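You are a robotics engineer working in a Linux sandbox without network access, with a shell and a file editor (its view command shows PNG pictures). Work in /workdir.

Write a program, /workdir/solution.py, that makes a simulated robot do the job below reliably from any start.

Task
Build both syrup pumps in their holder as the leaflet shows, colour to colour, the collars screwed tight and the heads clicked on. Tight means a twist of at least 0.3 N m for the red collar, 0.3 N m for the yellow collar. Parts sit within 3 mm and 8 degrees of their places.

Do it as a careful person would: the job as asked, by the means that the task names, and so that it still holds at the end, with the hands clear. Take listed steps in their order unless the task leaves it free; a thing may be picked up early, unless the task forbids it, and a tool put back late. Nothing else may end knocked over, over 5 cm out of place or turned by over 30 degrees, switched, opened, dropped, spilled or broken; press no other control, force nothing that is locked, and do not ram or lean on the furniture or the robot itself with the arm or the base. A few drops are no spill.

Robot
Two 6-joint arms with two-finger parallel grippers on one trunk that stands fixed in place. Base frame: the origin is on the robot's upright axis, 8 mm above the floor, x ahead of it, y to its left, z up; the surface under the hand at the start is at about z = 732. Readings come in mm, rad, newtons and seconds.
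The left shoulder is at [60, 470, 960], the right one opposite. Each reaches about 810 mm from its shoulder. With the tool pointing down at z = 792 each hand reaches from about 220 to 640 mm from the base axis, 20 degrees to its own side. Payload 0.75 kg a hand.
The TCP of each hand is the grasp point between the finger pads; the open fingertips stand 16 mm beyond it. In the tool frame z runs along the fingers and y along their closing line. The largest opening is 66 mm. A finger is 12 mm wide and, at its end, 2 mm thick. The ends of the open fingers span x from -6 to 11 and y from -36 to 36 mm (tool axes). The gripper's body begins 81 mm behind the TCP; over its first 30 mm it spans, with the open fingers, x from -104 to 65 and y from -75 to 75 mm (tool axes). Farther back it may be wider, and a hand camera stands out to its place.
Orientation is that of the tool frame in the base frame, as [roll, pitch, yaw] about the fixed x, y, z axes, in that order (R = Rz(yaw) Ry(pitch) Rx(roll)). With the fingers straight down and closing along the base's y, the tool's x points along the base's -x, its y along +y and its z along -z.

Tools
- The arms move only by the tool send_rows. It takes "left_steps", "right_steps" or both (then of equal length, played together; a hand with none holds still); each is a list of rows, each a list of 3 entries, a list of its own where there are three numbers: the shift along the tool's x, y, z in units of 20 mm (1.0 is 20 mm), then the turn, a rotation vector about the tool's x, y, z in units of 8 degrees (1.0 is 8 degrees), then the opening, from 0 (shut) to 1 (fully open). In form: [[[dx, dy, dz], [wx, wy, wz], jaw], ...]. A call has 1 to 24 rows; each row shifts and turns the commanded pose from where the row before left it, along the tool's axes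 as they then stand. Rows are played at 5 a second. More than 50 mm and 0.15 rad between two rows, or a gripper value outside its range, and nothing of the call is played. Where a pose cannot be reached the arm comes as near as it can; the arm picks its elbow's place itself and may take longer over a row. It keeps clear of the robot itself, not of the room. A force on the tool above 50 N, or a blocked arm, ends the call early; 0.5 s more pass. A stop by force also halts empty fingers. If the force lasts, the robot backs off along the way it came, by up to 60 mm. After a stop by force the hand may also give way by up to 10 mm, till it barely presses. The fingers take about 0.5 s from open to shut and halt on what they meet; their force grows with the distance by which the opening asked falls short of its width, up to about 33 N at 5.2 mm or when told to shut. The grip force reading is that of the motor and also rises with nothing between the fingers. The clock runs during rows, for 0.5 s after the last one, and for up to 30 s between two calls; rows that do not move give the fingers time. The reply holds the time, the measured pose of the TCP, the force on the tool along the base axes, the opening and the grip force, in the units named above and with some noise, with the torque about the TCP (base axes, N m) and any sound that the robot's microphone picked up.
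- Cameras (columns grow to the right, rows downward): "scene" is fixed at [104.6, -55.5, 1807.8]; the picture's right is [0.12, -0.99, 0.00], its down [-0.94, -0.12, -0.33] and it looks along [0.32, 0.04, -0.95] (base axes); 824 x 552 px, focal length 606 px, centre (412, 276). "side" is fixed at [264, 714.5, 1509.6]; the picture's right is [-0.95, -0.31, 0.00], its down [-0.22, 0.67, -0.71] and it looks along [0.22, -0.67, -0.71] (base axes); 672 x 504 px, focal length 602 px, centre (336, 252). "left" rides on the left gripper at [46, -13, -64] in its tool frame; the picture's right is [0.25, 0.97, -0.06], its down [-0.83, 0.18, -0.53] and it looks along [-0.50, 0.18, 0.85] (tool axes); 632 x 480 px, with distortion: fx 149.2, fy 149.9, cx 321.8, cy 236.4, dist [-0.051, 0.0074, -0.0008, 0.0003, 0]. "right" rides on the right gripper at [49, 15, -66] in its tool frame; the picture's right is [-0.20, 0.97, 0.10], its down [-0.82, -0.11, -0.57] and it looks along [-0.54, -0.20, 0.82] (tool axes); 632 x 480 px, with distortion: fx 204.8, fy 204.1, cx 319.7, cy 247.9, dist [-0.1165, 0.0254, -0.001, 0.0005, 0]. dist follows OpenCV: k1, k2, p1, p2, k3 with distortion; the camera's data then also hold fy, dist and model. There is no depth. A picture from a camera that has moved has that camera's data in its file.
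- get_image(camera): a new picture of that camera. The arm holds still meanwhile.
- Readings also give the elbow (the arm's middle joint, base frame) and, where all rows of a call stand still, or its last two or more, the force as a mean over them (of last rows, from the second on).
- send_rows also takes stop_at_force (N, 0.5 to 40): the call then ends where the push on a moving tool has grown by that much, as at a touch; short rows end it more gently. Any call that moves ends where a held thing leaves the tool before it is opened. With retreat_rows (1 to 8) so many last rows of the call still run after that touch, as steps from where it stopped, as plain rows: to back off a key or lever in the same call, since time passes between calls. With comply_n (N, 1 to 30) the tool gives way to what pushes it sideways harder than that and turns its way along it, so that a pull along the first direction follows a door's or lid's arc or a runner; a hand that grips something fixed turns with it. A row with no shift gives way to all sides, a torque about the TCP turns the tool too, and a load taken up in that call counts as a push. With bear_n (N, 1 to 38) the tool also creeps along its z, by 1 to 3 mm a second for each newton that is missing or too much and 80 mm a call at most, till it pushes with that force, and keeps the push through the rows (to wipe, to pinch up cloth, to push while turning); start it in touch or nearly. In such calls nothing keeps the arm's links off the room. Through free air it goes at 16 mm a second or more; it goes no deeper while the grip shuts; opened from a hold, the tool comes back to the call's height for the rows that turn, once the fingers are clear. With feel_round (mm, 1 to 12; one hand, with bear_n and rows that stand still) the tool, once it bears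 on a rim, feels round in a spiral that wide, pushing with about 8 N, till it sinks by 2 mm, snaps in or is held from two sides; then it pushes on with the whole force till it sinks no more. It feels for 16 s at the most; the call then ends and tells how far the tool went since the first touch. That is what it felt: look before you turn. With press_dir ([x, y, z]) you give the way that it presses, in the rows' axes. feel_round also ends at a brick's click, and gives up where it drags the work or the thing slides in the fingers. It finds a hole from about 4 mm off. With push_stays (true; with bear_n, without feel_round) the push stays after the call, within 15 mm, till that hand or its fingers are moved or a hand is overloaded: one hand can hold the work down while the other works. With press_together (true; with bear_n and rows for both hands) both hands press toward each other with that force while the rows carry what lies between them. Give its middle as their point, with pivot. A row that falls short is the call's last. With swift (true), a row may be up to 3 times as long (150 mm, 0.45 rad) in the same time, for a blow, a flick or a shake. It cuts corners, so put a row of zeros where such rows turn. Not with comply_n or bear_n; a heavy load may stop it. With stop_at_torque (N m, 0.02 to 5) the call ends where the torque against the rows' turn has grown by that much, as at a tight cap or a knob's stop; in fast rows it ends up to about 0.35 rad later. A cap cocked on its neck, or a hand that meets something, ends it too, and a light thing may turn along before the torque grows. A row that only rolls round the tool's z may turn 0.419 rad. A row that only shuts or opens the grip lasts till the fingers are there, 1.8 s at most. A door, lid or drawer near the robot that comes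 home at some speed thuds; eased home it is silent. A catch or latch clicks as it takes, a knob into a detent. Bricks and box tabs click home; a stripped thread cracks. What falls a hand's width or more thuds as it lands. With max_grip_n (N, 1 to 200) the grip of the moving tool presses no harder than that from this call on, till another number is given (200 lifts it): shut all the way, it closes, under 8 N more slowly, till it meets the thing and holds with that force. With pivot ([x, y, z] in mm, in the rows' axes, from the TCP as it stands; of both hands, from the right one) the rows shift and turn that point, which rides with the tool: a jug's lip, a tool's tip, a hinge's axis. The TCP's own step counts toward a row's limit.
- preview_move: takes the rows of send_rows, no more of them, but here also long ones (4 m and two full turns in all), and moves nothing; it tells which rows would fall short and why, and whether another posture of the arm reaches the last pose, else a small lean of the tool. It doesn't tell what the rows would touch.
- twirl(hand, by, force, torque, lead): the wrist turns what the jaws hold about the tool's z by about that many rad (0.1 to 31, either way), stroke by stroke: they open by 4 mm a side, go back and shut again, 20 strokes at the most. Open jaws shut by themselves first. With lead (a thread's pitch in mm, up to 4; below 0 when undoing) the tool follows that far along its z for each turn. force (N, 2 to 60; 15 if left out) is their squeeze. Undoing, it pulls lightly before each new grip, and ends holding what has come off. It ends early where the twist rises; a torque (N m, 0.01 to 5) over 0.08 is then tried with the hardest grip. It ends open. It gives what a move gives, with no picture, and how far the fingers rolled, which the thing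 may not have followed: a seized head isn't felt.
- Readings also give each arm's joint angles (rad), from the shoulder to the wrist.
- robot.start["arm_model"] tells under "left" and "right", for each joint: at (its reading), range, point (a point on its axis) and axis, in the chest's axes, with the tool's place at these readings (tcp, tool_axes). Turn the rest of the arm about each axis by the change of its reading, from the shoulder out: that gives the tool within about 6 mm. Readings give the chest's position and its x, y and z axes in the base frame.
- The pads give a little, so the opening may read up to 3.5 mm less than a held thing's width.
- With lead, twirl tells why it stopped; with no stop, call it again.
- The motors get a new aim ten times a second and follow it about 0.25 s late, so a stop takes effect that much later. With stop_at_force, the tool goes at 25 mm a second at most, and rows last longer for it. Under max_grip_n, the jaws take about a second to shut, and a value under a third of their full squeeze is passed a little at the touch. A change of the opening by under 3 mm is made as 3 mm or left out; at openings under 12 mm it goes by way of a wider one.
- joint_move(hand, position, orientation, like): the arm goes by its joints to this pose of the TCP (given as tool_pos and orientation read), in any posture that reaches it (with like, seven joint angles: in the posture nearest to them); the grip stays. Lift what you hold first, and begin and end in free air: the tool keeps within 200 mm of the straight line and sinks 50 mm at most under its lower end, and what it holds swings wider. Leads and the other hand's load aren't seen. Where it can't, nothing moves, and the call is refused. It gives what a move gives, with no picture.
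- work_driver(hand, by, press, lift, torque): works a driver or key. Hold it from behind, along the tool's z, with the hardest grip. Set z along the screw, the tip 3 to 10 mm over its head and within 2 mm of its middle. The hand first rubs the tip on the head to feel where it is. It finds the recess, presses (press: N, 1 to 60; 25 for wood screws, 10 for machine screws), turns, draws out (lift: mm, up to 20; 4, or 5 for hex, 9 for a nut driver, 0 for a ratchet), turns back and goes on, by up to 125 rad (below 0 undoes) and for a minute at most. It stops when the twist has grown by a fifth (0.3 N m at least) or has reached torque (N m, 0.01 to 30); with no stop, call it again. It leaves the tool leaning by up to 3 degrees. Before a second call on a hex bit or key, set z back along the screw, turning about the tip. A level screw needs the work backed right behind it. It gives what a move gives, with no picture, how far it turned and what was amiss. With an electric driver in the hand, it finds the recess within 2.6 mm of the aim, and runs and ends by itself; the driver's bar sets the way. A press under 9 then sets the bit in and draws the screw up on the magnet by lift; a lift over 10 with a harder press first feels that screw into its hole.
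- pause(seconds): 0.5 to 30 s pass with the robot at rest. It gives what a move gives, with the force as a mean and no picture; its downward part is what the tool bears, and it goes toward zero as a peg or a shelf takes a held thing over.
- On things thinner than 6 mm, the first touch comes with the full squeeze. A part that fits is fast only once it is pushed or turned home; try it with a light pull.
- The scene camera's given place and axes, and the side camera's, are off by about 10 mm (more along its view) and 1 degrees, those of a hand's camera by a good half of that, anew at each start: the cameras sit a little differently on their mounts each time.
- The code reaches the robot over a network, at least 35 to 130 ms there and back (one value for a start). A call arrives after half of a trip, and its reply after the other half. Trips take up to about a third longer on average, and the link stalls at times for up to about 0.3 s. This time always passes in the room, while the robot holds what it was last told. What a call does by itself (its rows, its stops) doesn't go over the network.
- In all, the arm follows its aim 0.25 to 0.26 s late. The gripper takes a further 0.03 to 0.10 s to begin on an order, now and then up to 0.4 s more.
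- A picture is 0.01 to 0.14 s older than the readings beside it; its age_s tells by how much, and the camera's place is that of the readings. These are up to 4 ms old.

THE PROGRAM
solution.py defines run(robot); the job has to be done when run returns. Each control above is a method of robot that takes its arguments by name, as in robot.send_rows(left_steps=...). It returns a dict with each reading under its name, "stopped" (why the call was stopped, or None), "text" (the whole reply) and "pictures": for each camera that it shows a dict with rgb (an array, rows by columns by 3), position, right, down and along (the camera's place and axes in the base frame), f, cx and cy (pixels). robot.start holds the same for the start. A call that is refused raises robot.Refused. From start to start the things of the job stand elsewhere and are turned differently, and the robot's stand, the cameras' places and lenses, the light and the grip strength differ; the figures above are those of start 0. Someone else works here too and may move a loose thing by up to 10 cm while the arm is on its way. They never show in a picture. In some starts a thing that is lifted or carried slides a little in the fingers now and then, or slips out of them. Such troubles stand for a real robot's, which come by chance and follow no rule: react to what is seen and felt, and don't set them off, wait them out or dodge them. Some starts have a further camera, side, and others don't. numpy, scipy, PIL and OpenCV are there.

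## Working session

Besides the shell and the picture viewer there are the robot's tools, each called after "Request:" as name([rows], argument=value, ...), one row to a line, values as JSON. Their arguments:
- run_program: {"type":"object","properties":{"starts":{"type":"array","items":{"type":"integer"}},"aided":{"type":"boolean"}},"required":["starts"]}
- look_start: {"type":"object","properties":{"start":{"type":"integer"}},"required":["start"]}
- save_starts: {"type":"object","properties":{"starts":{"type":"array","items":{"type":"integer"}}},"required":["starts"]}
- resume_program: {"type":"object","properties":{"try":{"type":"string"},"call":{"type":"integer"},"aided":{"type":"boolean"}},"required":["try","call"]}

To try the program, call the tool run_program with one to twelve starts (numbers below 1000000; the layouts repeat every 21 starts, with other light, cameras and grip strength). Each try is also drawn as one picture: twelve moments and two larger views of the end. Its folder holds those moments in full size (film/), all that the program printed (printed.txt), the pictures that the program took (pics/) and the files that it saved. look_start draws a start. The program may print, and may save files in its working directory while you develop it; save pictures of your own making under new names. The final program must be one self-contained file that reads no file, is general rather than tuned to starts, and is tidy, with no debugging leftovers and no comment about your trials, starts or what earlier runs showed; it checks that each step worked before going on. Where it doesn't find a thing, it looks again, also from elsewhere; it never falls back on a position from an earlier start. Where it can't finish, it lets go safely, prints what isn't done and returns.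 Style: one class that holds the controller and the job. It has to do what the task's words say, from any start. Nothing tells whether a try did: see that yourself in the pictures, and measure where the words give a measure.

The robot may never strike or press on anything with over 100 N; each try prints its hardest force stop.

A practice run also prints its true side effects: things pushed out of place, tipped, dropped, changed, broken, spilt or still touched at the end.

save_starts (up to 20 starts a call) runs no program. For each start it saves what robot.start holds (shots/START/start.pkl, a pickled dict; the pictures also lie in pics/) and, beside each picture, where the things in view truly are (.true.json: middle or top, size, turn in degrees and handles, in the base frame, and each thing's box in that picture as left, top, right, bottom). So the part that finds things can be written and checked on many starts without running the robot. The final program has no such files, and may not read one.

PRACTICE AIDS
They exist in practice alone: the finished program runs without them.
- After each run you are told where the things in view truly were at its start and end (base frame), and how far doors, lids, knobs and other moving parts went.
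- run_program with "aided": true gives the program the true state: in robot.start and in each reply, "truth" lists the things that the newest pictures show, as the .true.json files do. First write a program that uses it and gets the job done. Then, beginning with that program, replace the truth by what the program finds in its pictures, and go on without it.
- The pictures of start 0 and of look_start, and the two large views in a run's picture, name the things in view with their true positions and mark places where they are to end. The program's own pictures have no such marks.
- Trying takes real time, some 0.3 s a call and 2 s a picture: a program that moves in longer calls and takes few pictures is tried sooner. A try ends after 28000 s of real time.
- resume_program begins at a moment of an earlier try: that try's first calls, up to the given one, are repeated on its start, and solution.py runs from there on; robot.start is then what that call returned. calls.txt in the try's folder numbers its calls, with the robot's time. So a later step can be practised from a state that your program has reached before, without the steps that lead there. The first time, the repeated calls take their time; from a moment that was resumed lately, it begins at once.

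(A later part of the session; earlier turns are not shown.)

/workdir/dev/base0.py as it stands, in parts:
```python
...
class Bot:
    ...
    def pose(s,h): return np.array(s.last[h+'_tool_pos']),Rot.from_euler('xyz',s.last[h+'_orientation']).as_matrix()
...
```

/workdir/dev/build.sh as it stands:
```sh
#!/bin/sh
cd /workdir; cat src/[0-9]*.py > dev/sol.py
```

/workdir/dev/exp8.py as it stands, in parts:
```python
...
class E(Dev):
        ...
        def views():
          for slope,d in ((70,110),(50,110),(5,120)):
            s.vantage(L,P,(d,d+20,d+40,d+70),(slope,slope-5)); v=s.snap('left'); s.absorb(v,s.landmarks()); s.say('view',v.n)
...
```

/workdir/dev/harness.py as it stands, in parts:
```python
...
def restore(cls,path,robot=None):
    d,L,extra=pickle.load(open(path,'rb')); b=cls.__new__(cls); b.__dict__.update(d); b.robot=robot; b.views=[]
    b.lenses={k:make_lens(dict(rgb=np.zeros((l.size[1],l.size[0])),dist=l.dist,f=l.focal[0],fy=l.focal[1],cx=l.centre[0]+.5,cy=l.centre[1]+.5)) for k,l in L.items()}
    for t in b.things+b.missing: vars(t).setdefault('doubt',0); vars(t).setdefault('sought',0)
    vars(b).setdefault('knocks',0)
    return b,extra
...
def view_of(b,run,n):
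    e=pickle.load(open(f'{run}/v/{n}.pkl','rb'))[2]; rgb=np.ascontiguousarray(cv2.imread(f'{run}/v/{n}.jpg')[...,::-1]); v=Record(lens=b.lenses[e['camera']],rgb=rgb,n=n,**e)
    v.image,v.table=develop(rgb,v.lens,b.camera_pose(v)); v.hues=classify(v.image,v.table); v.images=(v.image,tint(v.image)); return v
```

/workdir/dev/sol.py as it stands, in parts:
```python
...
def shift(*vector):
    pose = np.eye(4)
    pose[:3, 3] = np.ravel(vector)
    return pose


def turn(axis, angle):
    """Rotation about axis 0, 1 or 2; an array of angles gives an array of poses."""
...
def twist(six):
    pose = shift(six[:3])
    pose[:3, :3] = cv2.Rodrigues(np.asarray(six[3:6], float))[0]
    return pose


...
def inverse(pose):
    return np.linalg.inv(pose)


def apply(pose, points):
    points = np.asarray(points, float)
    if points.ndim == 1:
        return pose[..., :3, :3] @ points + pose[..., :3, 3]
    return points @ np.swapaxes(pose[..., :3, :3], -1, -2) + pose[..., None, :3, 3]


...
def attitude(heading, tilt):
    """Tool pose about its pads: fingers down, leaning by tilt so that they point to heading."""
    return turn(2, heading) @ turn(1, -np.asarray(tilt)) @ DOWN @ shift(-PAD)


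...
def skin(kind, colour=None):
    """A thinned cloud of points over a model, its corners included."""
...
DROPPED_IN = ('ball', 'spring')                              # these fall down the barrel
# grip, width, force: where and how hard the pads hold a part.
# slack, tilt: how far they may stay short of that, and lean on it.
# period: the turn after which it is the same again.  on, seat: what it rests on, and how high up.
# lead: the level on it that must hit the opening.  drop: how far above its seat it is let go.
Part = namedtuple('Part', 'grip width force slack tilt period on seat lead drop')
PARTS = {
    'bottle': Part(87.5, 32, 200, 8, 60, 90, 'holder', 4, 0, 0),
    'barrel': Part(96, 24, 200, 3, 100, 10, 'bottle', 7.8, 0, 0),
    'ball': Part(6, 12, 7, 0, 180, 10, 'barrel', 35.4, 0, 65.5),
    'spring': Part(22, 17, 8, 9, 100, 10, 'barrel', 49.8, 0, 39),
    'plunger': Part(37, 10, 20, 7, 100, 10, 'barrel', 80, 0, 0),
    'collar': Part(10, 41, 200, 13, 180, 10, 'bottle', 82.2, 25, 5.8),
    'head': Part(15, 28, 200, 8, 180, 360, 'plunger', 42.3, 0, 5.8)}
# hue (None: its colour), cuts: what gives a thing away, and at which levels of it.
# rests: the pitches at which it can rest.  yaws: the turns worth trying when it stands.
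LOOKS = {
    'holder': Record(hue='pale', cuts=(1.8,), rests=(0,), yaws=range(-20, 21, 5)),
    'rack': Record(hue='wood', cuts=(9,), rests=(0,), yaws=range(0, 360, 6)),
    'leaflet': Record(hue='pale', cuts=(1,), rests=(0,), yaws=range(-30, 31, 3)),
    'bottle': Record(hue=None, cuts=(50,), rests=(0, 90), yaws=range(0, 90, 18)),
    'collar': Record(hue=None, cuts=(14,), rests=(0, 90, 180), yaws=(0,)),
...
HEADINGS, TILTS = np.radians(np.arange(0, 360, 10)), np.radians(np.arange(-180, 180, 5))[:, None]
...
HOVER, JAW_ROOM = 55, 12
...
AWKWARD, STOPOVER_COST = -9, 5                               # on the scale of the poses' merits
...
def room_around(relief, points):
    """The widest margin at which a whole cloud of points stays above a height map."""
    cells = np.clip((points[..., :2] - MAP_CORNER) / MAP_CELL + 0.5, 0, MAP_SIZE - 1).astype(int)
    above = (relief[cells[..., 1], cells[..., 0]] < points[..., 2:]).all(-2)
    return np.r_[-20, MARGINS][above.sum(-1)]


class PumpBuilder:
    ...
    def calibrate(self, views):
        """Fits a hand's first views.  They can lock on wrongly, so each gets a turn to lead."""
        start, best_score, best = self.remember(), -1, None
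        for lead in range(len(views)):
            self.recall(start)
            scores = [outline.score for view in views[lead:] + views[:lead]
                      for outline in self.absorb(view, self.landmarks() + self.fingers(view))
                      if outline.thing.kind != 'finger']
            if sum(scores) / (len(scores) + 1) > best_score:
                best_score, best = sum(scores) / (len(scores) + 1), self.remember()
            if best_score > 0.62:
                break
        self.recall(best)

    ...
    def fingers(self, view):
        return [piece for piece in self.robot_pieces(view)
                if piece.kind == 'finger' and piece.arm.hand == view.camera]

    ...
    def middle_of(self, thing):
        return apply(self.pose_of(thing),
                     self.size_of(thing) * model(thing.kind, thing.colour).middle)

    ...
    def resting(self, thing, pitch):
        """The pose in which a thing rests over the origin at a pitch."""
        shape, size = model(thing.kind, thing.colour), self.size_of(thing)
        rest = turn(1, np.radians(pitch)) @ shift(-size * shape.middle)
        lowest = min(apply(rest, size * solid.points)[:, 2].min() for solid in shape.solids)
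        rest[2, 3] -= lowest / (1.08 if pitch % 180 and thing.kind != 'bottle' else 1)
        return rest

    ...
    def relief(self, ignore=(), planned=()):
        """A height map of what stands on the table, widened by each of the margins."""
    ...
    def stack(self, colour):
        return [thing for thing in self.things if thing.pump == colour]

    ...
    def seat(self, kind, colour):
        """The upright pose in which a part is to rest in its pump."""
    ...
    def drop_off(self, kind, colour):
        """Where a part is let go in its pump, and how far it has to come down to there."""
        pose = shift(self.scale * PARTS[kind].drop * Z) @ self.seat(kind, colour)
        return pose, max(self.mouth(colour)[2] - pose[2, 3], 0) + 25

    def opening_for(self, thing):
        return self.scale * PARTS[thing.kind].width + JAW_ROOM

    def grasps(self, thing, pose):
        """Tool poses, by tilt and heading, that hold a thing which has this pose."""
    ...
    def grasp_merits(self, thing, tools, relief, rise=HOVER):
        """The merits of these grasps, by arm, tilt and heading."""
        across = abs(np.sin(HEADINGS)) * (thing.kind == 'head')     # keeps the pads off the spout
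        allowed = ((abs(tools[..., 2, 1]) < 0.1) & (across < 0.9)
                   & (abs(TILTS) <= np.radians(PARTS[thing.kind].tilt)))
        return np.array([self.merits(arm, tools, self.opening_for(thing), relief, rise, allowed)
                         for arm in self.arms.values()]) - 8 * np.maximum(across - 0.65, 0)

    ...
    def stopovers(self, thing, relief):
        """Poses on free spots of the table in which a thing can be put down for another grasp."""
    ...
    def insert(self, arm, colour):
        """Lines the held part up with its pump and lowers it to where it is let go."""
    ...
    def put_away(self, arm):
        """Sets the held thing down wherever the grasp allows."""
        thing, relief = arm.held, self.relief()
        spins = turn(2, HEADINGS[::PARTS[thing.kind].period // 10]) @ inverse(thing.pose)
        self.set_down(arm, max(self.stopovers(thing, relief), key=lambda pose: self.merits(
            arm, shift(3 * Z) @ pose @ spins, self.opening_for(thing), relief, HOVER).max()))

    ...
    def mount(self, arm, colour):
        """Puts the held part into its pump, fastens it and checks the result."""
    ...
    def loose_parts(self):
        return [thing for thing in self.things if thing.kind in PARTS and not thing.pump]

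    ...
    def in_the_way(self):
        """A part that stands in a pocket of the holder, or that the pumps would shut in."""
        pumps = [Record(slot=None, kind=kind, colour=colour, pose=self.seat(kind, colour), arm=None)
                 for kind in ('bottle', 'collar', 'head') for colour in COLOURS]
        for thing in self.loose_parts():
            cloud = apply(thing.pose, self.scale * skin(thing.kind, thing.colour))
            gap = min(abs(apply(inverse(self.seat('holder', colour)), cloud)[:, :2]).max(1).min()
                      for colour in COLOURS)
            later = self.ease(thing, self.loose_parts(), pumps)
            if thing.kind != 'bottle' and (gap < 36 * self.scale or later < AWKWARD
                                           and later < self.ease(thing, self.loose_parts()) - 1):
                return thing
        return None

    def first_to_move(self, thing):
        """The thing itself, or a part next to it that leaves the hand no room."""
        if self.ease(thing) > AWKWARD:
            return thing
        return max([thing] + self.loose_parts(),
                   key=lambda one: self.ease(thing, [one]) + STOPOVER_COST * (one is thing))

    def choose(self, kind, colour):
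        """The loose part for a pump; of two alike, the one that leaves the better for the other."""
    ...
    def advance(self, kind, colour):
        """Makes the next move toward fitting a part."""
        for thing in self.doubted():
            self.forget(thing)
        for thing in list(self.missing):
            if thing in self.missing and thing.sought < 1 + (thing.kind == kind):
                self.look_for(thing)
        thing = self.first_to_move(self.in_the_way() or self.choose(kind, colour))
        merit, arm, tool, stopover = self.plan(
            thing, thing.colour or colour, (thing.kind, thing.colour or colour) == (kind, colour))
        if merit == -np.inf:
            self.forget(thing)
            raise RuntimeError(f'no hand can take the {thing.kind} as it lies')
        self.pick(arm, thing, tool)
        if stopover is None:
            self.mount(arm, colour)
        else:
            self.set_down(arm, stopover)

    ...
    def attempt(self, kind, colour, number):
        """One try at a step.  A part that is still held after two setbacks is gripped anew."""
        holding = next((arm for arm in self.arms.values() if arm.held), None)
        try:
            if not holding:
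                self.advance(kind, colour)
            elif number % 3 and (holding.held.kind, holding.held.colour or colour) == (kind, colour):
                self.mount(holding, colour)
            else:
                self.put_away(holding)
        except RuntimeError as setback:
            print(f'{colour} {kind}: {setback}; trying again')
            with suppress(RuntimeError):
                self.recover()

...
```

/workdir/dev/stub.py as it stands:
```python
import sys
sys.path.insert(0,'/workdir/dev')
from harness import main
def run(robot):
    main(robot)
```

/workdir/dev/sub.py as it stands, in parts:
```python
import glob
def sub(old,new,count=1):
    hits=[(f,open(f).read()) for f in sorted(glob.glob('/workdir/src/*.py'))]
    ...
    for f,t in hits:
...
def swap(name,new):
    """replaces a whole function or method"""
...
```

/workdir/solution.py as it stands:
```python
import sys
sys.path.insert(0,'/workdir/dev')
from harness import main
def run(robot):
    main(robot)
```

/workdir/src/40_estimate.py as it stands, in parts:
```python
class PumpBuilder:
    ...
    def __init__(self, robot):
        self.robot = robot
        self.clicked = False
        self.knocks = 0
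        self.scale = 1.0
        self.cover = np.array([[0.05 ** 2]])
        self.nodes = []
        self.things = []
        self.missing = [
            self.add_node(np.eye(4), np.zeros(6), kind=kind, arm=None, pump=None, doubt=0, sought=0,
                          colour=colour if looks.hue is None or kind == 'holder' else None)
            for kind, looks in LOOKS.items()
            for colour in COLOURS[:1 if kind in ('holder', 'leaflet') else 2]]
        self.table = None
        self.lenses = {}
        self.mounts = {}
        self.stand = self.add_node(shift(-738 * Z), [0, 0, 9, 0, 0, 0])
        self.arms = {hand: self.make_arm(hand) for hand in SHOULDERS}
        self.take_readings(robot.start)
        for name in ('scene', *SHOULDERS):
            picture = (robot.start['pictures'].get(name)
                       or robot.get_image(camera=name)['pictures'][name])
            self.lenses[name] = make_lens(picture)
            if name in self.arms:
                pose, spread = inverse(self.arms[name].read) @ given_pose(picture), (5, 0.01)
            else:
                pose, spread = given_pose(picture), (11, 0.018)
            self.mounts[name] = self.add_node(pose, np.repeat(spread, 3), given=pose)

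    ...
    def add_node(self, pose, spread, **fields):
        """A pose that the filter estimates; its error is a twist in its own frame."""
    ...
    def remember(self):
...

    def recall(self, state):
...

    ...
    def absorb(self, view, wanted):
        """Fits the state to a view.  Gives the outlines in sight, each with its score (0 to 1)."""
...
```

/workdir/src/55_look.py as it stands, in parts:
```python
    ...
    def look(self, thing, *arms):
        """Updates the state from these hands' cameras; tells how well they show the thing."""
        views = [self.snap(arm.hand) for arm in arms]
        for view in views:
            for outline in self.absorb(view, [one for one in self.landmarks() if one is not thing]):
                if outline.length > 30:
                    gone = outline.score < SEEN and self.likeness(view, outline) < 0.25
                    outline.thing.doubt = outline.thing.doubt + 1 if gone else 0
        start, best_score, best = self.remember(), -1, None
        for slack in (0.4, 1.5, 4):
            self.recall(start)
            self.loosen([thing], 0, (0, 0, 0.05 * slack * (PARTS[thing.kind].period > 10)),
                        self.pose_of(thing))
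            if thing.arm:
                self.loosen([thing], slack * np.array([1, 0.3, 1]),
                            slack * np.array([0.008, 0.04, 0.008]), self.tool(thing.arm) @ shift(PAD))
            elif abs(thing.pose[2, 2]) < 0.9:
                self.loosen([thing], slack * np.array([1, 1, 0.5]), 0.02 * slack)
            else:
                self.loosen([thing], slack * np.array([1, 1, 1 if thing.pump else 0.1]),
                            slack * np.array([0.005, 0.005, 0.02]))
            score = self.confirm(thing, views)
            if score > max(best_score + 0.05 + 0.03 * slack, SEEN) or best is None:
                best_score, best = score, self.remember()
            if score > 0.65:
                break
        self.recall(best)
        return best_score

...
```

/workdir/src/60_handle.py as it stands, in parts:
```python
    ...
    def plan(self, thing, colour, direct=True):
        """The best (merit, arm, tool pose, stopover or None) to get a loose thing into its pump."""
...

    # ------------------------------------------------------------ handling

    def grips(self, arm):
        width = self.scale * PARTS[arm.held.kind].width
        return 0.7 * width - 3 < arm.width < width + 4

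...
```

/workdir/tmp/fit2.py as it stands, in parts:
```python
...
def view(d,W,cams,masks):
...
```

View /workdir/tmp/a.png

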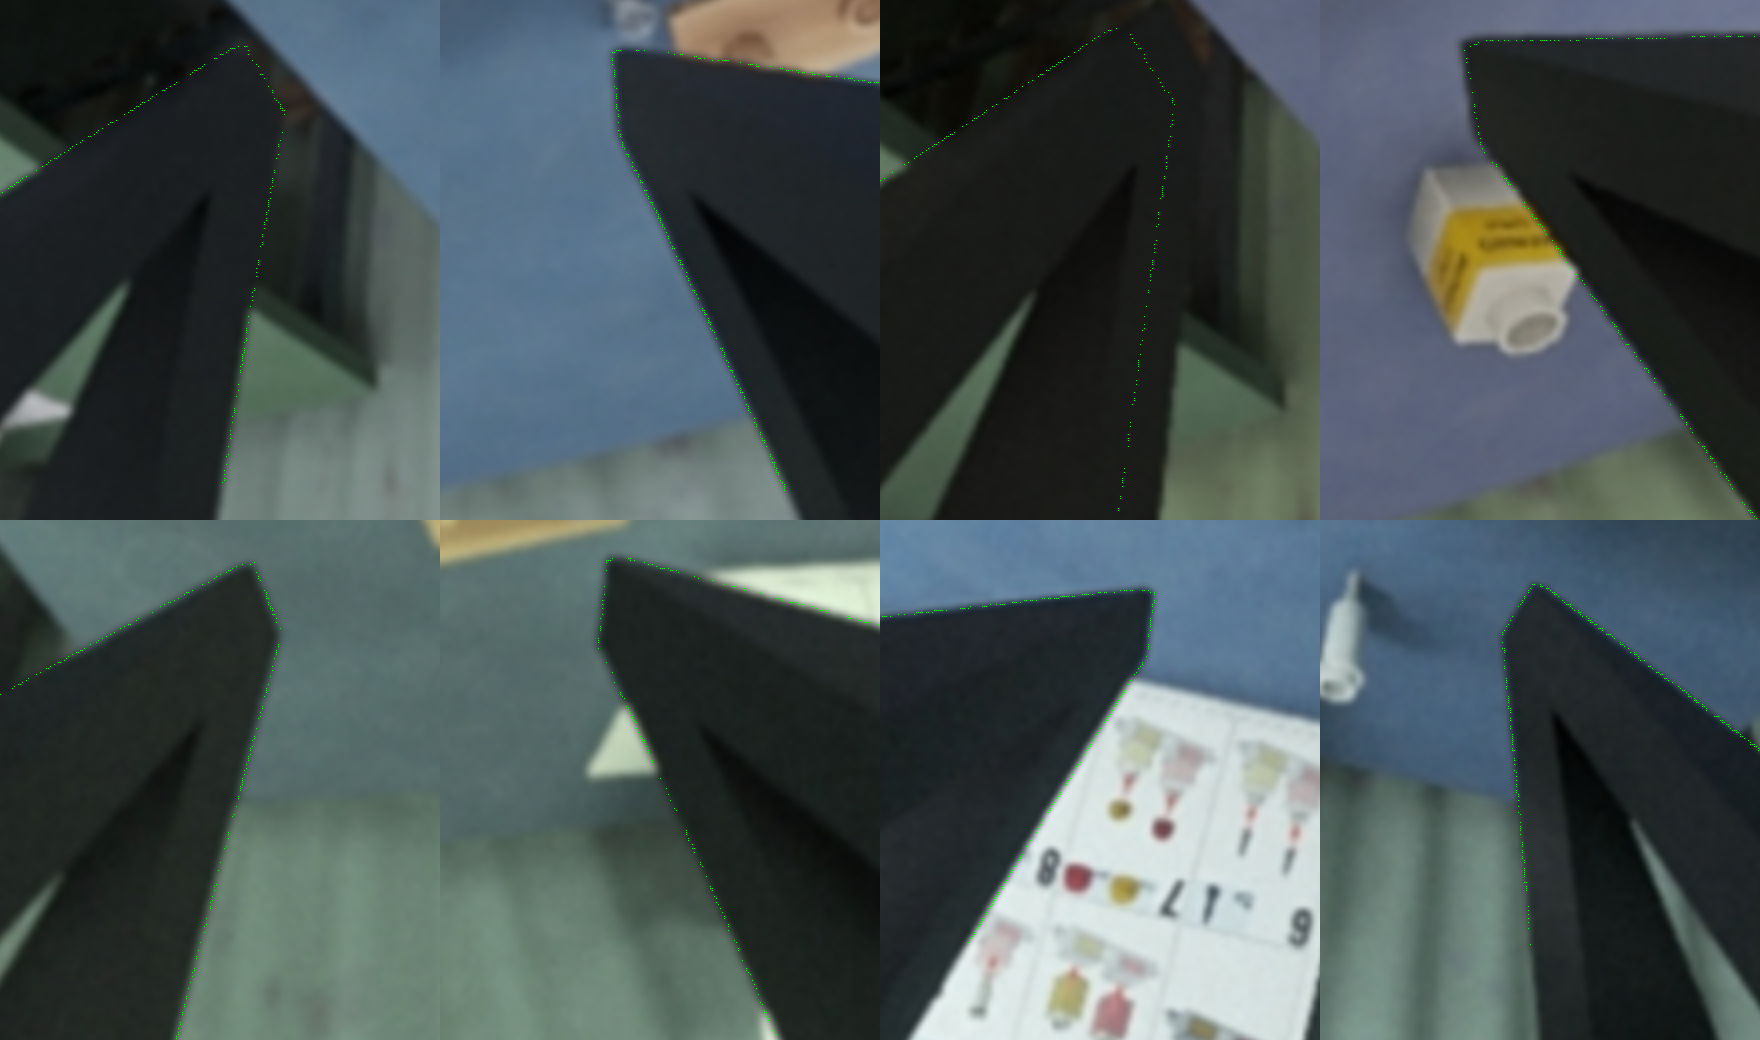

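```bash
cd /workdir && export OPENBLAS_NUM_THREADS=1; cat > tmp/f3.py <<'E'
import sys; sys.path.insert(0,'/workdir/dev')
from resurvey import *
def go(run):
    ns=sorted(int(f[:-4]) for f in os.listdir(run+'/v') if f.endswith('pkl')); out=[]; rng=np.random.default_rng(1)
    e,_=restore(PumpBuilder,f'{run}/v/{ns[17]}.pkl')
    for k in (1,9):
        b,_=restore(PumpBuilder,f'{run}/v/{ns[k]}.pkl'); V=[view_of(b,run,n) for n in ns[k:k+8]]
        v=V[0]; v.images=(np.mean([w.images[0] for w in V],0),); M=b.mounts[v.camera]; s0=b.remember(); p0=apply(inverse(e.mounts[v.camera].pose),PAD); R=[]
        for i in range(9):
            b.recall(s0)
            if i: M.pose=e.mounts[v.camera].pose@twist(rng.normal(size=6)*[4.5,4.5,9,.01,.01,.01])
            sc=[o.score for o in b.absorb(v,b.fingers(v))]; R.append(f'{norm(apply(inverse(M.pose),PAD)-p0):.1f}'+(f'({min(sc):.1f})' if min(sc)<.85 else ''))
        out+=['|']+R
    return run[-11:]+' '.join(out)
with Pool(2) as p:
    for r in p.imap(go,sorted(glob.glob('/workdir/runs/02[68]*'))): print(r)
E
time python tmp/f3.py
```

```text
/026_start0| 0.4 0.3 0.1 0.1 0.3 0.2 0.2 0.1 0.0 | 0.1 0.2 0.4 0.1 0.2 0.2 0.5 0.1 0.2
026_start13| 0.1 0.2 0.2 0.0 0.2 0.1 0.1 0.2 0.1 | 0.2 0.1 0.4 0.1 0.5 0.2 0.4 0.2 0.3
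026_start14| 0.1 0.2 0.2 0.0 0.2 0.2 0.2 0.2 0.1 | 0.1 0.1 0.4 0.1 0.3 0.2 0.4 0.1 0.2
/026_start3| 0.2 0.1 0.0 0.2 0.2 0.2 0.1 0.1 0.1 | 0.1 0.1 0.4 0.1 0.3 0.1 0.4 0.1 0.2
/026_start6| 0.1 0.1 0.1 0.2 0.1 0.1 0.2 0.1 0.1 | 0.6 0.4 0.6 0.2 0.2 0.4 0.6 0.2 0.4
/026_start8| 0.1 0.1 0.1 0.2 0.1 0.1 0.2 0.1 0.1 | 0.2 0.2 0.2 0.3 0.7 0.3 0.3 0.4 0.4
028_start23| 0.4 0.1 0.2 0.3 0.1 0.2 0.4 0.3 0.2 | 0.2 0.2 0.2 0.3 0.6 0.3 0.2 0.3 0.4
028_start27| 0.1 0.2 0.1 0.1 0.2 0.2 0.0 0.1 0.1 | 0.1 0.2 0.4 0.1 0.4 0.2 0.4 0.1 0.3
028_start28| 0.1 0.2 0.2 0.1 0.1 0.1 0.2 0.1 0.0 | 0.1 0.1 0.3 0.2 0.5 0.1 0.4 0.2 0.2
028_start34| 0.0 0.2 0.3 0.0 0.2 0.2 0.1 0.2 0.1 | 0.1 0.3 0.4 0.2 0.3 0.4 0.5 0.1 0.3
028_start35| 0.3 0.2 0.2 0.0 0.3 0.3 0.1 0.2 0.1 | 7.2 7.2 6.9 7.4 7.5 7.3 7.0 7.4 7.4
028_start36| 0.1 0.1 0.1 0.1 0.1 0.0 0.2 0.2 0.1 | 0.1 0.1 0.4 0.1 0.3 0.2 0.4 0.1 0.2
real	0m25.807s
user	0m48.527s
sys	0m1.022s
```

```bash
cd /workdir && export OPENBLAS_NUM_THREADS=1; cp -r src tmp/src_029; python - <<'E'
import sys,re,glob; sys.path.insert(0,'/workdir/dev')
from sub import sub, swap
sub('''        """Fits a hand's first views.  They can lock on wrongly, so each gets a turn to lead."""
''','''        """Fits a hand's first views.  They can lock on wrongly, so each gets a turn to lead."""
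        mean = Record(**vars(views[0]))                      # here only the fingers stay sharp
        mean.images = np.mean([view.images for view in views], 0)
        self.absorb(mean, self.fingers(mean))
''')
sub('''# grip, width, force: where and how hard the pads hold a part.
# slack, tilt: how far they may stay short of that, and lean on it.
''','''# grip, width, force: where and how hard the pads hold a part.
# depth, slack, tilt: how far they reach past that, may stay short again, and lean on it.
''')
sub('''Part = namedtuple('Part', 'grip width force slack tilt period on seat lead drop')
PARTS = {
    'bottle': Part(87.5, 32, 200, 8, 60, 90, 'holder', 4, 0, 0),
    'barrel': Part(96, 24, 200, 3, 100, 10, 'bottle', 7.8, 0, 0),
    'ball': Part(6, 12, 7, 0, 180, 10, 'barrel', 35.4, 0, 65.5),
    'spring': Part(22, 17, 8, 9, 100, 10, 'barrel', 49.8, 0, 39),
    'plunger': Part(37, 10, 20, 7, 100, 10, 'barrel', 80, 0, 0),
    'collar': Part(10, 41, 200, 13, 180, 10, 'bottle', 82.2, 25, 5.8),
    'head': Part(15, 28, 200, 8, 180, 360, 'plunger', 42.3, 0, 5.8)}
''','''Part = namedtuple('Part', 'grip width force depth slack tilt period on seat lead drop')
PARTS = {
    'bottle': Part(88, 32, 200, 0, 8, 60, 90, 'holder', 4, 0, 0),
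    'barrel': Part(87.2, 31, 200, 3, 3, 180, 10, 'bottle', 7.8, 0, 11),
    'ball': Part(6, 12, 7, 0, 0, 180, 10, 'barrel', 35.4, 0, 65.5),
    'spring': Part(22, 17, 8, 0, 9, 100, 10, 'barrel', 49.8, 0, 39),
    'plunger': Part(37, 10, 20, 0, 7, 100, 10, 'barrel', 80, 0, 0),
    'collar': Part(10, 41, 200, 0, 13, 180, 10, 'bottle', 82.2, 25, 5.8),
    'head': Part(15, 28, 200, 0, 8, 180, 360, 'plunger', 42.3, 0, 5.8)}
# Other (grip, width) by which a part that lies awkwardly can be fetched.
SPARE_GRIPS = {'bottle': ((40, 50), (15, 50)), 'barrel': ((50, 24), (10, 8)),
               'spring': ((8, 17),), 'plunger': ((6, 17),)}
''')
for f in ('src/60_handle.py','src/55_look.py'):
    t=open(f).read(); t=t.replace('PARTS[thing.kind]','thing.part').replace('PARTS[arm.held.kind]','arm.held.part'); open(f,'w').write(t)
sub('''            self.add_node(np.eye(4), np.zeros(6), kind=kind, arm=None, pump=None, doubt=0, sought=0,
''','''            self.add_node(np.eye(4), np.zeros(6), kind=kind, part=PARTS.get(kind),
                          arm=None, pump=None, doubt=0, sought=0,
''')
sub('''        tools = pose @ shift(self.scale * thing.part.grip * Z) @ attitude(HEADINGS, TILTS)
''','''        tools = (pose @ shift(self.scale * thing.part.grip * Z) @ attitude(HEADINGS, TILTS)
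                 @ shift(thing.part.depth * Z))
''')
sub('''    # ------------------------------------------------------------ handling
''','''    def plan_any_grip(self, thing, colour, direct):
        """As plan; where a lying thing is hard to get at, it may be given a spare grip."""
        plans = {thing.part: self.plan(thing, colour, direct)}
        if abs(thing.pose[2, 2]) < 0.5 and plans[thing.part][0] < AWKWARD - STOPOVER_COST:
            for grip, width in SPARE_GRIPS.get(thing.kind, ()):
                thing.part = thing.part._replace(grip=grip, width=width, depth=0, tilt=180)
                plans[thing.part] = self.plan(thing, colour, False)
        thing.part = max(plans, key=lambda part: plans[part][0])
        return plans[thing.part]

    # ------------------------------------------------------------ handling
''')
E
sh dev/build.sh; cat tmp/t7.py | head -30; grep -n "def attitude" -A6 src/10*; grep -n "JOINT_LOW\|JOINT_HIGH\|FOREARM =" src/10*
```

```text
import sys; sys.path.insert(0,'/workdir/dev')
from off import *
import os
class R:
    def __init__(s,n): s.start=pickle.load(open(f'shots/{n}/start.pkl','rb'))
    def get_image(s,camera): return s.start
def world(m):
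    n=m%21; b=PumpBuilder(R(m)); b.scale=SC[n]; b.cover[0,0]=1e-6; T=truth(n,truth_things(n+21)); z0=np.median([x['centre'][2]-x['size'][2]/2 for x in truth_things(n)])
    for x,(k,c,p) in zip(T,true_poses(T,SC[n])):
        t=next((t for t in b.missing if t.kind==k and t.colour==c),None)
        if t is None: continue
        b.missing.remove(t); b.things.append(t)
        if k in('spring','plunger') and x['size'][2]<22: p=p@turn(2,np.pi/2*(x['size'][1]>x['size'][0]))@b.resting(t,LOOKS[k].rests[1])
        if k in('barrel','plunger','bottle') and x in truth_things(n): p[2,3]+=max(0,x['centre'][2]-x['size'][2]/2-z0)
        b.put(t,p,(1,1,.1),(.002,.002,.02))
    return b
for n in map(int,sys.argv[1:]):
    f=f'tmp/holder{n}.npy'
    if not os.path.exists(f):
        C=[]
        for m in (n,n+21):
            if m>39: continue
            b=world(m); v=b.snap('scene'); b.absorb(v,b.landmarks()); h=b.missing[0]; b.search([v],[]); b.things.append(h); C.append((b.find(h,[v]),h.pose))
        print([(round(c[0],2),c[1][:2,3].round()) for c in C],end=' '); np.save(f,max(C,key=lambda c:c[0])[1])
    b=world(n); h=b.missing.pop(0); b.things.append(h); h.pose=np.load(f); b.missing=[]
    t0=time.time(); out=[]
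    for k in ORDER:
      for c in COLOURS:
        for it in range(8):
            try: part=b.choose(k,c)
179:def attitude(heading, tilt):
180-    """Tool pose about its pads: fingers down, leaning by tilt so that they point to heading."""
181-    return turn(2, heading) @ turn(1, -np.asarray(tilt)) @ DOWN @ shift(-PAD)
182-
183-
105:JOINT_LOW = np.array([-2.0, -1.2, 0.4, -2.8, 0.14, -2.8])    # short of stops and singularities
106:JOINT_HIGH = np.array([2.0, 1.22, 2.8, 2.8, 2.08, 2.8])
```

```bash
cd /workdir && export OPENBLAS_NUM_THREADS=1; python - <<'E'
import sys,re,glob; sys.path.insert(0,'/workdir/dev')
from sub import sub, swap
sub('''        thing = self.first_to_move(self.in_the_way() or self.choose(kind, colour))
        merit, arm, tool, stopover = self.plan(
''','''        for thing in self.loose_parts():
            thing.part = PARTS[thing.kind]
        thing = self.first_to_move(self.in_the_way() or self.choose(kind, colour))
        merit, arm, tool, stopover = self.plan_any_grip(
''')
sub('''        holding = next((arm for arm in self.arms.values() if arm.held), None)
        try:
            if not holding:
                self.advance(kind, colour)
            elif number % 3 and (holding.held.kind, holding.held.colour or colour) == (kind, colour):
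                self.mount(holding, colour)
            else:
                self.put_away(holding)
''','''        held = next((thing for thing in self.things if thing.arm), None)
        try:
            if not held:
                self.advance(kind, colour)
            elif number % 3 and held.part == PARTS[kind] and held.colour in (None, colour):
                self.mount(held.arm, colour)
            else:
                self.put_away(held.arm)
''')
t=open('dev/harness.py').read().replace("vars(t).setdefault('sought',0)","vars(t).setdefault('sought',0); vars(t).setdefault('part',PARTS.get(t.kind))"); open('dev/harness.py','w').write(t)
E
sh dev/build.sh; cat > dev/dropsim.py <<'E'
"""offline: parts toppled at random; can the planner get them in?"""
import sys; sys.path.insert(0,'/workdir/dev')
from resurvey import *
def cks(run):
    return [(int(m[0]),m[1],m[2]) for m in re.findall(r'\[(\d+) \d+s\] CHECKPOINT (\w+) (\w+) 1\n',open(run+'/log.txt').read())]
def go(job):
    run,n,k,c=job; rng=np.random.default_rng(n); out=[]
    for i in range(3):
        b,_=restore(PumpBuilder,f'{run}/ck_{n}.pkl'); t=b.choose(k,c); R=b.relief([t])
        for _ in range(500):
            base=(t.pose if i<2 else b.seat(k,c))[:3,3]*(1,1,0); yaw=rng.uniform(0,6.28); pitch=rng.choice(LOOKS[k].rests[1:] or (0,))
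            P=shift(base+np.r_[rng.normal(size=2)*25,0])@turn(2,yaw)@shift(50*X)@b.resting(t,pitch)
            pts=apply(P,b.scale*skin(k,t.colour))*(1,1,0)+Z
            if room_around(R,pts)>=0: break
        t.pose=P; log=[]
        for it in range(7):
            for x in b.loose_parts(): x.part=PARTS[x.kind]
            x=b.first_to_move(t); m,a,tool,stop=b.plan_any_grip(x,x.colour or c,x is t)
            log.append(f"{'' if x is t else x.kind}{m:.0f}{a.hand[0]}{'' if x.part==PARTS[x.kind] else 'g%d'%x.part.grip}{'' if stop is None else 'U' if stop[2,2]>.7 else 'L'}")
            if m==-np.inf or stop is None: break
            x.pose=stop
        out.append((k,m>-np.inf and stop is None,len(log),f"{run[-7:]} {k} {i} {b.middle_of(Record(arm=None,pose=P,kind=k,colour=t.colour))[:2].round()} yaw{np.degrees(yaw):.0f} p{pitch} room{room_around(R,pts)} "+' '.join(log)))
    return out
if __name__=='__main__':
    J=[(r,*x) for r in sorted(glob.glob('/workdir/runs/02[68]*')) for x in cks(r) if x[1] in sys.argv[1:]]
    with Pool(2) as p: O=[o for r in p.map(go,J,1) for o in r]
    for k in sys.argv[1:]:
        A=[o for o in O if o[0]==k]; print(k,len(A),'ok',sum(o[1] for o in A),sorted(Counter(o[2] for o in A if o[1]).items()))
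        for o in [o for o in A if not o[1]][:7]: print('  ',o[3])
E
time python dev/dropsim.py bottle barrel ball spring plunger collar head
```

```text
bottle 36 ok 32 [(1, 12), (2, 18), (3, 2)]
   start23 bottle 2 [583. -49.] yaw13 p90 room2 -infl
   start34 bottle 1 [578.  18.] yaw76 p90 room10 -infl
   start35 bottle 1 [ 645. -237.] yaw120 p90 room32 -infl
   start36 bottle 2 [581. -30.] yaw344 p90 room2 -infl
barrel 33 ok 26 [(1, 19), (2, 7)]
   start23 barrel 2 [589. -57.] yaw344 p86 room6 -infl
   start28 barrel 2 [594.  69.] yaw35 p86 room16 -infl
   start34 barrel 0 [716. 225.] yaw240 p86 room32 -infl
   start34 barrel 1 [662. 358.] yaw80 p86 room32 -infl
   start34 barrel 2 [588. -27.] yaw333 p86 room10 -infl
   start35 barrel 1 [612. -73.] yaw325 p86 room32 -infl
   start36 barrel 2 [602.  92.] yaw22 p86 room16 -infl
ball 24 ok 21 [(1, 21)]
   start23 ball 2 [551.  45.] yaw17 p0 room16 -infl
   start28 ball 2 [567.  58.] yaw51 p0 room24 -infl
   start36 ball 2 [532. -58.] yaw340 p0 room6 -infl
spring 24 ok 20 [(1, 14), (2, 6)]
   start23 spring 2 [429. -52.] yaw263 p90 room6 -infl
   start23 spring 2 [ 575. -119.] yaw331 p90 room16 -infl
   start36 spring 2 [557.  61.] yaw355 p90 room10 -infl
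   start36 spring 2 [581. -65.] yaw3 p90 room2 -infl
plunger 24 ok 18 [(1, 14), (2, 4)]
   start23 plunger 0 [ 634. -170.] yaw287 p95 room16 -infl
   start23 plunger 1 [631. -97.] yaw82 p95 room32 -infl
   start27 plunger 2 [560. 105.] yaw48 p95 room24 -infl
   start27 plunger 2 [579. -11.] yaw339 p95 room6 -infl
   start28 plunger 2 [590.  14.] yaw322 p95 room24 -infl
   start36 plunger 2 [563. 106.] yaw45 p95 room4 -infl
collar 24 ok 21 [(1, 8), (2, 13)]
   start28 collar 2 [584.  53.] yaw21 p90 room24 -infl
   start36 collar 1 [636. 185.] yaw67 p90 room32 -infl
   start36 collar 1 [ 573. -105.] yaw316 p90 room32 -infl
head 24 ok 0 []
   start23 head 0 [295. -47.] yaw178 p180 room32 -infl
   start23 head 1 [250. -96.] yaw235 p180 room32 -infl
   start23 head 2 [547.  86.] yaw43 p180 room2 -infl
   start23 head 0 [ 388. -178.] yaw237 p180 room32 -infl
   start23 head 1 [ 452. -150.] yaw31 p180 room6 -infl
   start23 head 2 [ 429. -138.] yaw219 p180 room4 -infl
   start27 head 0 [226. 173.] yaw92 p180 room24 -infl
real	2m19.356s
user	4m29.748s
sys	0m3.992s
```

```bash
cd /workdir && export OPENBLAS_NUM_THREADS=1; grep -h "left the tool" runs/*/log.txt | cut -c1-150; python - <<'E'
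import sys,re,glob; sys.path.insert(0,'/workdir/dev')
from sub import sub, swap
swap('grasp_merits','''    def grasp_merits(self, thing, tools, relief, rise=HOVER):
        """The merits of these grasps, by arm, tilt and heading."""
        across = abs(np.sin(HEADINGS)) * (thing.kind == 'head')     # keeps the pads off the spout
        slope = abs(tools[..., 2, 1])
        allowed = ((slope < thing.part.slope) & (across < 0.9)
                   & (abs(TILTS) <= np.radians(thing.part.tilt)))
        merits = [self.merits(arm, tools, self.opening_for(thing), relief, rise, allowed)
                  for arm in self.arms.values()]
        return merits - 8 * np.maximum(across - 0.65, 0) - 25 * slope ** 2
''')
sub("(tools[..., 2, 2] < -0.1)","(tools[..., 2, 2] < 0.55)")
sub('''# depth, slack, tilt: how far they reach past that, may stay short again, and lean on it.
''','''# depth, slack, tilt: how far they reach past that, may stay short again, and lean on it.
# slope: how steep their closing line may be.
''')
sub("depth slack tilt period","depth slack tilt slope period")
for a,b in (("8, 60, 90","8, 60, 0.1, 90"),("3, 180, 10, 'bottle', 7.8","3, 180, 0.55, 10, 'bottle', 7.8"),("0, 180, 10, 'barrel'","0, 180, 0.1, 10, 'barrel'"),("9, 100, 10","9, 100, 0.4, 10"),("7, 100, 10","7, 100, 0.4, 10"),("13, 180, 10","13, 180, 0.55, 10"),("8, 180, 360","8, 180, 0.2, 360")): sub(a,b)
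E
sh dev/build.sh; time python dev/dropsim.py barrel spring plunger collar head
```

```text
  [436] STOP stopped in row 2 (left hand): the held thing left the tool; the commanded pose is now the measured one
  [436] stopped in row 2 (left hand): the held thing left the tool; the commanded pose is now the measured one
  [338] STOP stopped in row 8 (left hand): the held thing left the tool; the commanded pose is now the measured one
  [338] stopped in row 8 (left hand): the held thing left the tool; the commanded pose is now the measured one
red pump: stopped in row 8 (left hand): the held thing left the tool; the commanded pose is now the measured one; trying again
  [839] STOP stopped in row 11 (right hand): the held thing left the tool; the commanded pose is now the measured one
  [839] stopped in row 11 (right hand): the held thing left the tool; the commanded pose is now the measured one
barrel 33 ok 33 [(1, 25), (2, 6), (3, 2)]
spring 24 ok 23 [(1, 17), (2, 6)]
   start36 spring 2 [581. -65.] yaw3 p90 room2 -infl
plunger 24 ok 22 [(1, 18), (2, 4)]
   start27 plunger 2 [579. -11.] yaw339 p95 room6 -infl
   start28 plunger 2 [590.  14.] yaw322 p95 room24 -infl
collar 24 ok 24 [(1, 10), (2, 14)]
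head 24 ok 0 []
   start23 head 0 [295. -47.] yaw178 p180 room32 -infl
   start23 head 1 [250. -96.] yaw235 p180 room32 -infl
   start23 head 2 [547.  86.] yaw43 p180 room2 -infl
   start23 head 0 [ 388. -178.] yaw237 p180 room32 -infl
   start23 head 1 [ 452. -150.] yaw31 p180 room6 -infl
   start23 head 2 [ 429. -138.] yaw219 p180 room4 -infl
   start27 head 0 [226. 173.] yaw92 p180 room24 -infl
real	1m33.263s
user	2m58.451s
sys	0m3.104s
```

```bash
cd /workdir && export OPENBLAS_NUM_THREADS=1; for f in 015_start1 018_start0 026_start8; do grep -B40 "STOP.*left the tool" runs/$f/log.txt | grep "look" | tail -1 | cut -c1-120;  grep -A6 "STOP.*left the tool" runs/$f/log.txt | tail -4 | cut -c1-150; done; cat > tmp/h1.py <<'E'
import sys; sys.path.insert(0,'/workdir/dev')
from dropsim import *
for st in (23,27):
  run=f'/workdir/runs/028_start{st}'
  for n,k,c in cks(run)[-2:]:
    b,_=restore(PumpBuilder,f'{run}/ck_{n}.pkl'); t=b.choose(k,c); R=b.relief([t])
    goal,rise=b.drop_off(k,c); M=b.grasp_merits(t,b.grasps(t,goal),b.relief([t]+b.stack(c)),rise).max((0,2))
    f=lambda M:' '.join(f'{np.degrees(a):.0f}:{m:.0f}' for a,m in zip(TILTS[:,0],M) if m>-99 and 50<abs(np.degrees(a))<135)
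    print(st,c,'place',f(M))
    P=b.stopovers(t,R)[0]@b.resting(t,180); M=np.max([b.grasp_merits(t,b.grasps(t,P@turn(2,y)),R).max((0,2)) for y in (0,1.5)],0); print('  pick',P[:2,3].round(),f(M))
E
python tmp/h1.py
```

```text
[('strawberry bottle', -6.0, [520.0, 23.0, 803.0]), ('red collar', 174.0, [516.0, 27.0, 855.0])]
  [439] 88 tq 0.05 base 4.5 lag [-2.65 -1.97 -1.24] off aim [ -6.1 -20.   23.6] z 130.4 F [-2.9 -2.4  9. ] T [ 0.02 -0.21  0.03] w 0.6
[('strawberry bottle', -6.0, [519.0, 23.0, 803.0]), ('red collar', 174.0, [516.0, 28.0, 855.0])]
  [441] 92 tq 0.05 base 4.0 lag [-2.68 -1.67 -1.28] off aim [ -7.7 -20.2  23.2] z 130.0 F [-4.2 -1.9  9.7] T [ 0.13 -0.17  0.03] w 0.6
[337 645s]   look1 0.43 [0.43, 0.46, 0.43] barrel at [610.8  31.2  37.2] ax [-38.7  51.1] ERR [14.3 30.9  0.8] moved 2.5
[358 694s] find 0.52 barrel at [548.9 103.5   9. ] ax [-30.5  58.2] ERR [13.2 27.9  2.1]
[358 694s] plan barrel red -1.6 left tilt 30 None 0.1s
[358 694s] plan barrel yellow -4.3 left tilt 17 None 0.1s
[358 694s] plan barrel red -4.1 left tilt 17 None 0.1s
[826 1141s]   look2 0.68 [0.68] head at [527.6 102.7 137.1] ax [-0.5 -0.5] yaw 4 ERR [10.1 -9.7  3.7] tyaw -86.0 moved 0
  [839] STOP stopped in row 11 (right hand): the held thing left the tool; the commanded pose is now the measured one
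  [839] stopped in row 11 (right hand): the held thing left the tool; the commanded pose is now the measured one
END cpu 84 MB 324
23 red place -100:-5 -95:-5 -90:-4 -85:-4 -80:-4 -75:-3 -70:-3 -65:-3 -60:-2 -55:-2 55:-2 60:-3 65:-3 70:-3 75:-4 80:-4 85:-4 90:-5 95:-5 100:-6 105:-6 110:-7 115:-7
  pick [345.  -2.] -130:-3
23 yellow place -100:-5 -95:-5 -90:-5 -85:-4 -80:-4 -75:-4 -70:-3 -65:-3 -60:-3 -55:-2 55:-2 60:-3 65:-3 70:-4 75:-4 80:-4 85:-5 90:-5 95:-6 100:-6 105:-6 110:-7 115:-7
  pick [345.  -2.] -130:-3
27 red place -95:-5 -90:-4 -85:-4 -80:-4 -75:-3 -70:-3 -65:-3 -60:-2 -55:-2 55:-2 60:-3 65:-3 70:-3 75:-4 80:-4 85:-4 90:-5 95:-5 100:-6 105:-6 110:-7 115:-7
  pick [340.   2.] -130:-2
27 yellow place -95:-5 -90:-4 -85:-4 -80:-4 -75:-3 -70:-3 -65:-3 -60:-3 -55:-2 55:-2 60:-3 65:-3 70:-3 75:-4 80:-4 85:-4 90:-5 95:-5 100:-6 105:-6 110:-7 115:-8
  pick [340.   2.] -130:-2
```

```bash
cd /workdir && export OPENBLAS_NUM_THREADS=1; python - <<'E'
import sys,re,glob; sys.path.insert(0,'/workdir/dev')
from sub import sub, swap
sub("(tools[..., 2, 2] < 0.55)","(tools[..., 2, 2] < -0.1)")
E
sh dev/build.sh; cp dev/stub.py solution.py; df -h /workdir | tail -1
```

```text
/dev/vda        252G  9.3G   72G  12% /
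```

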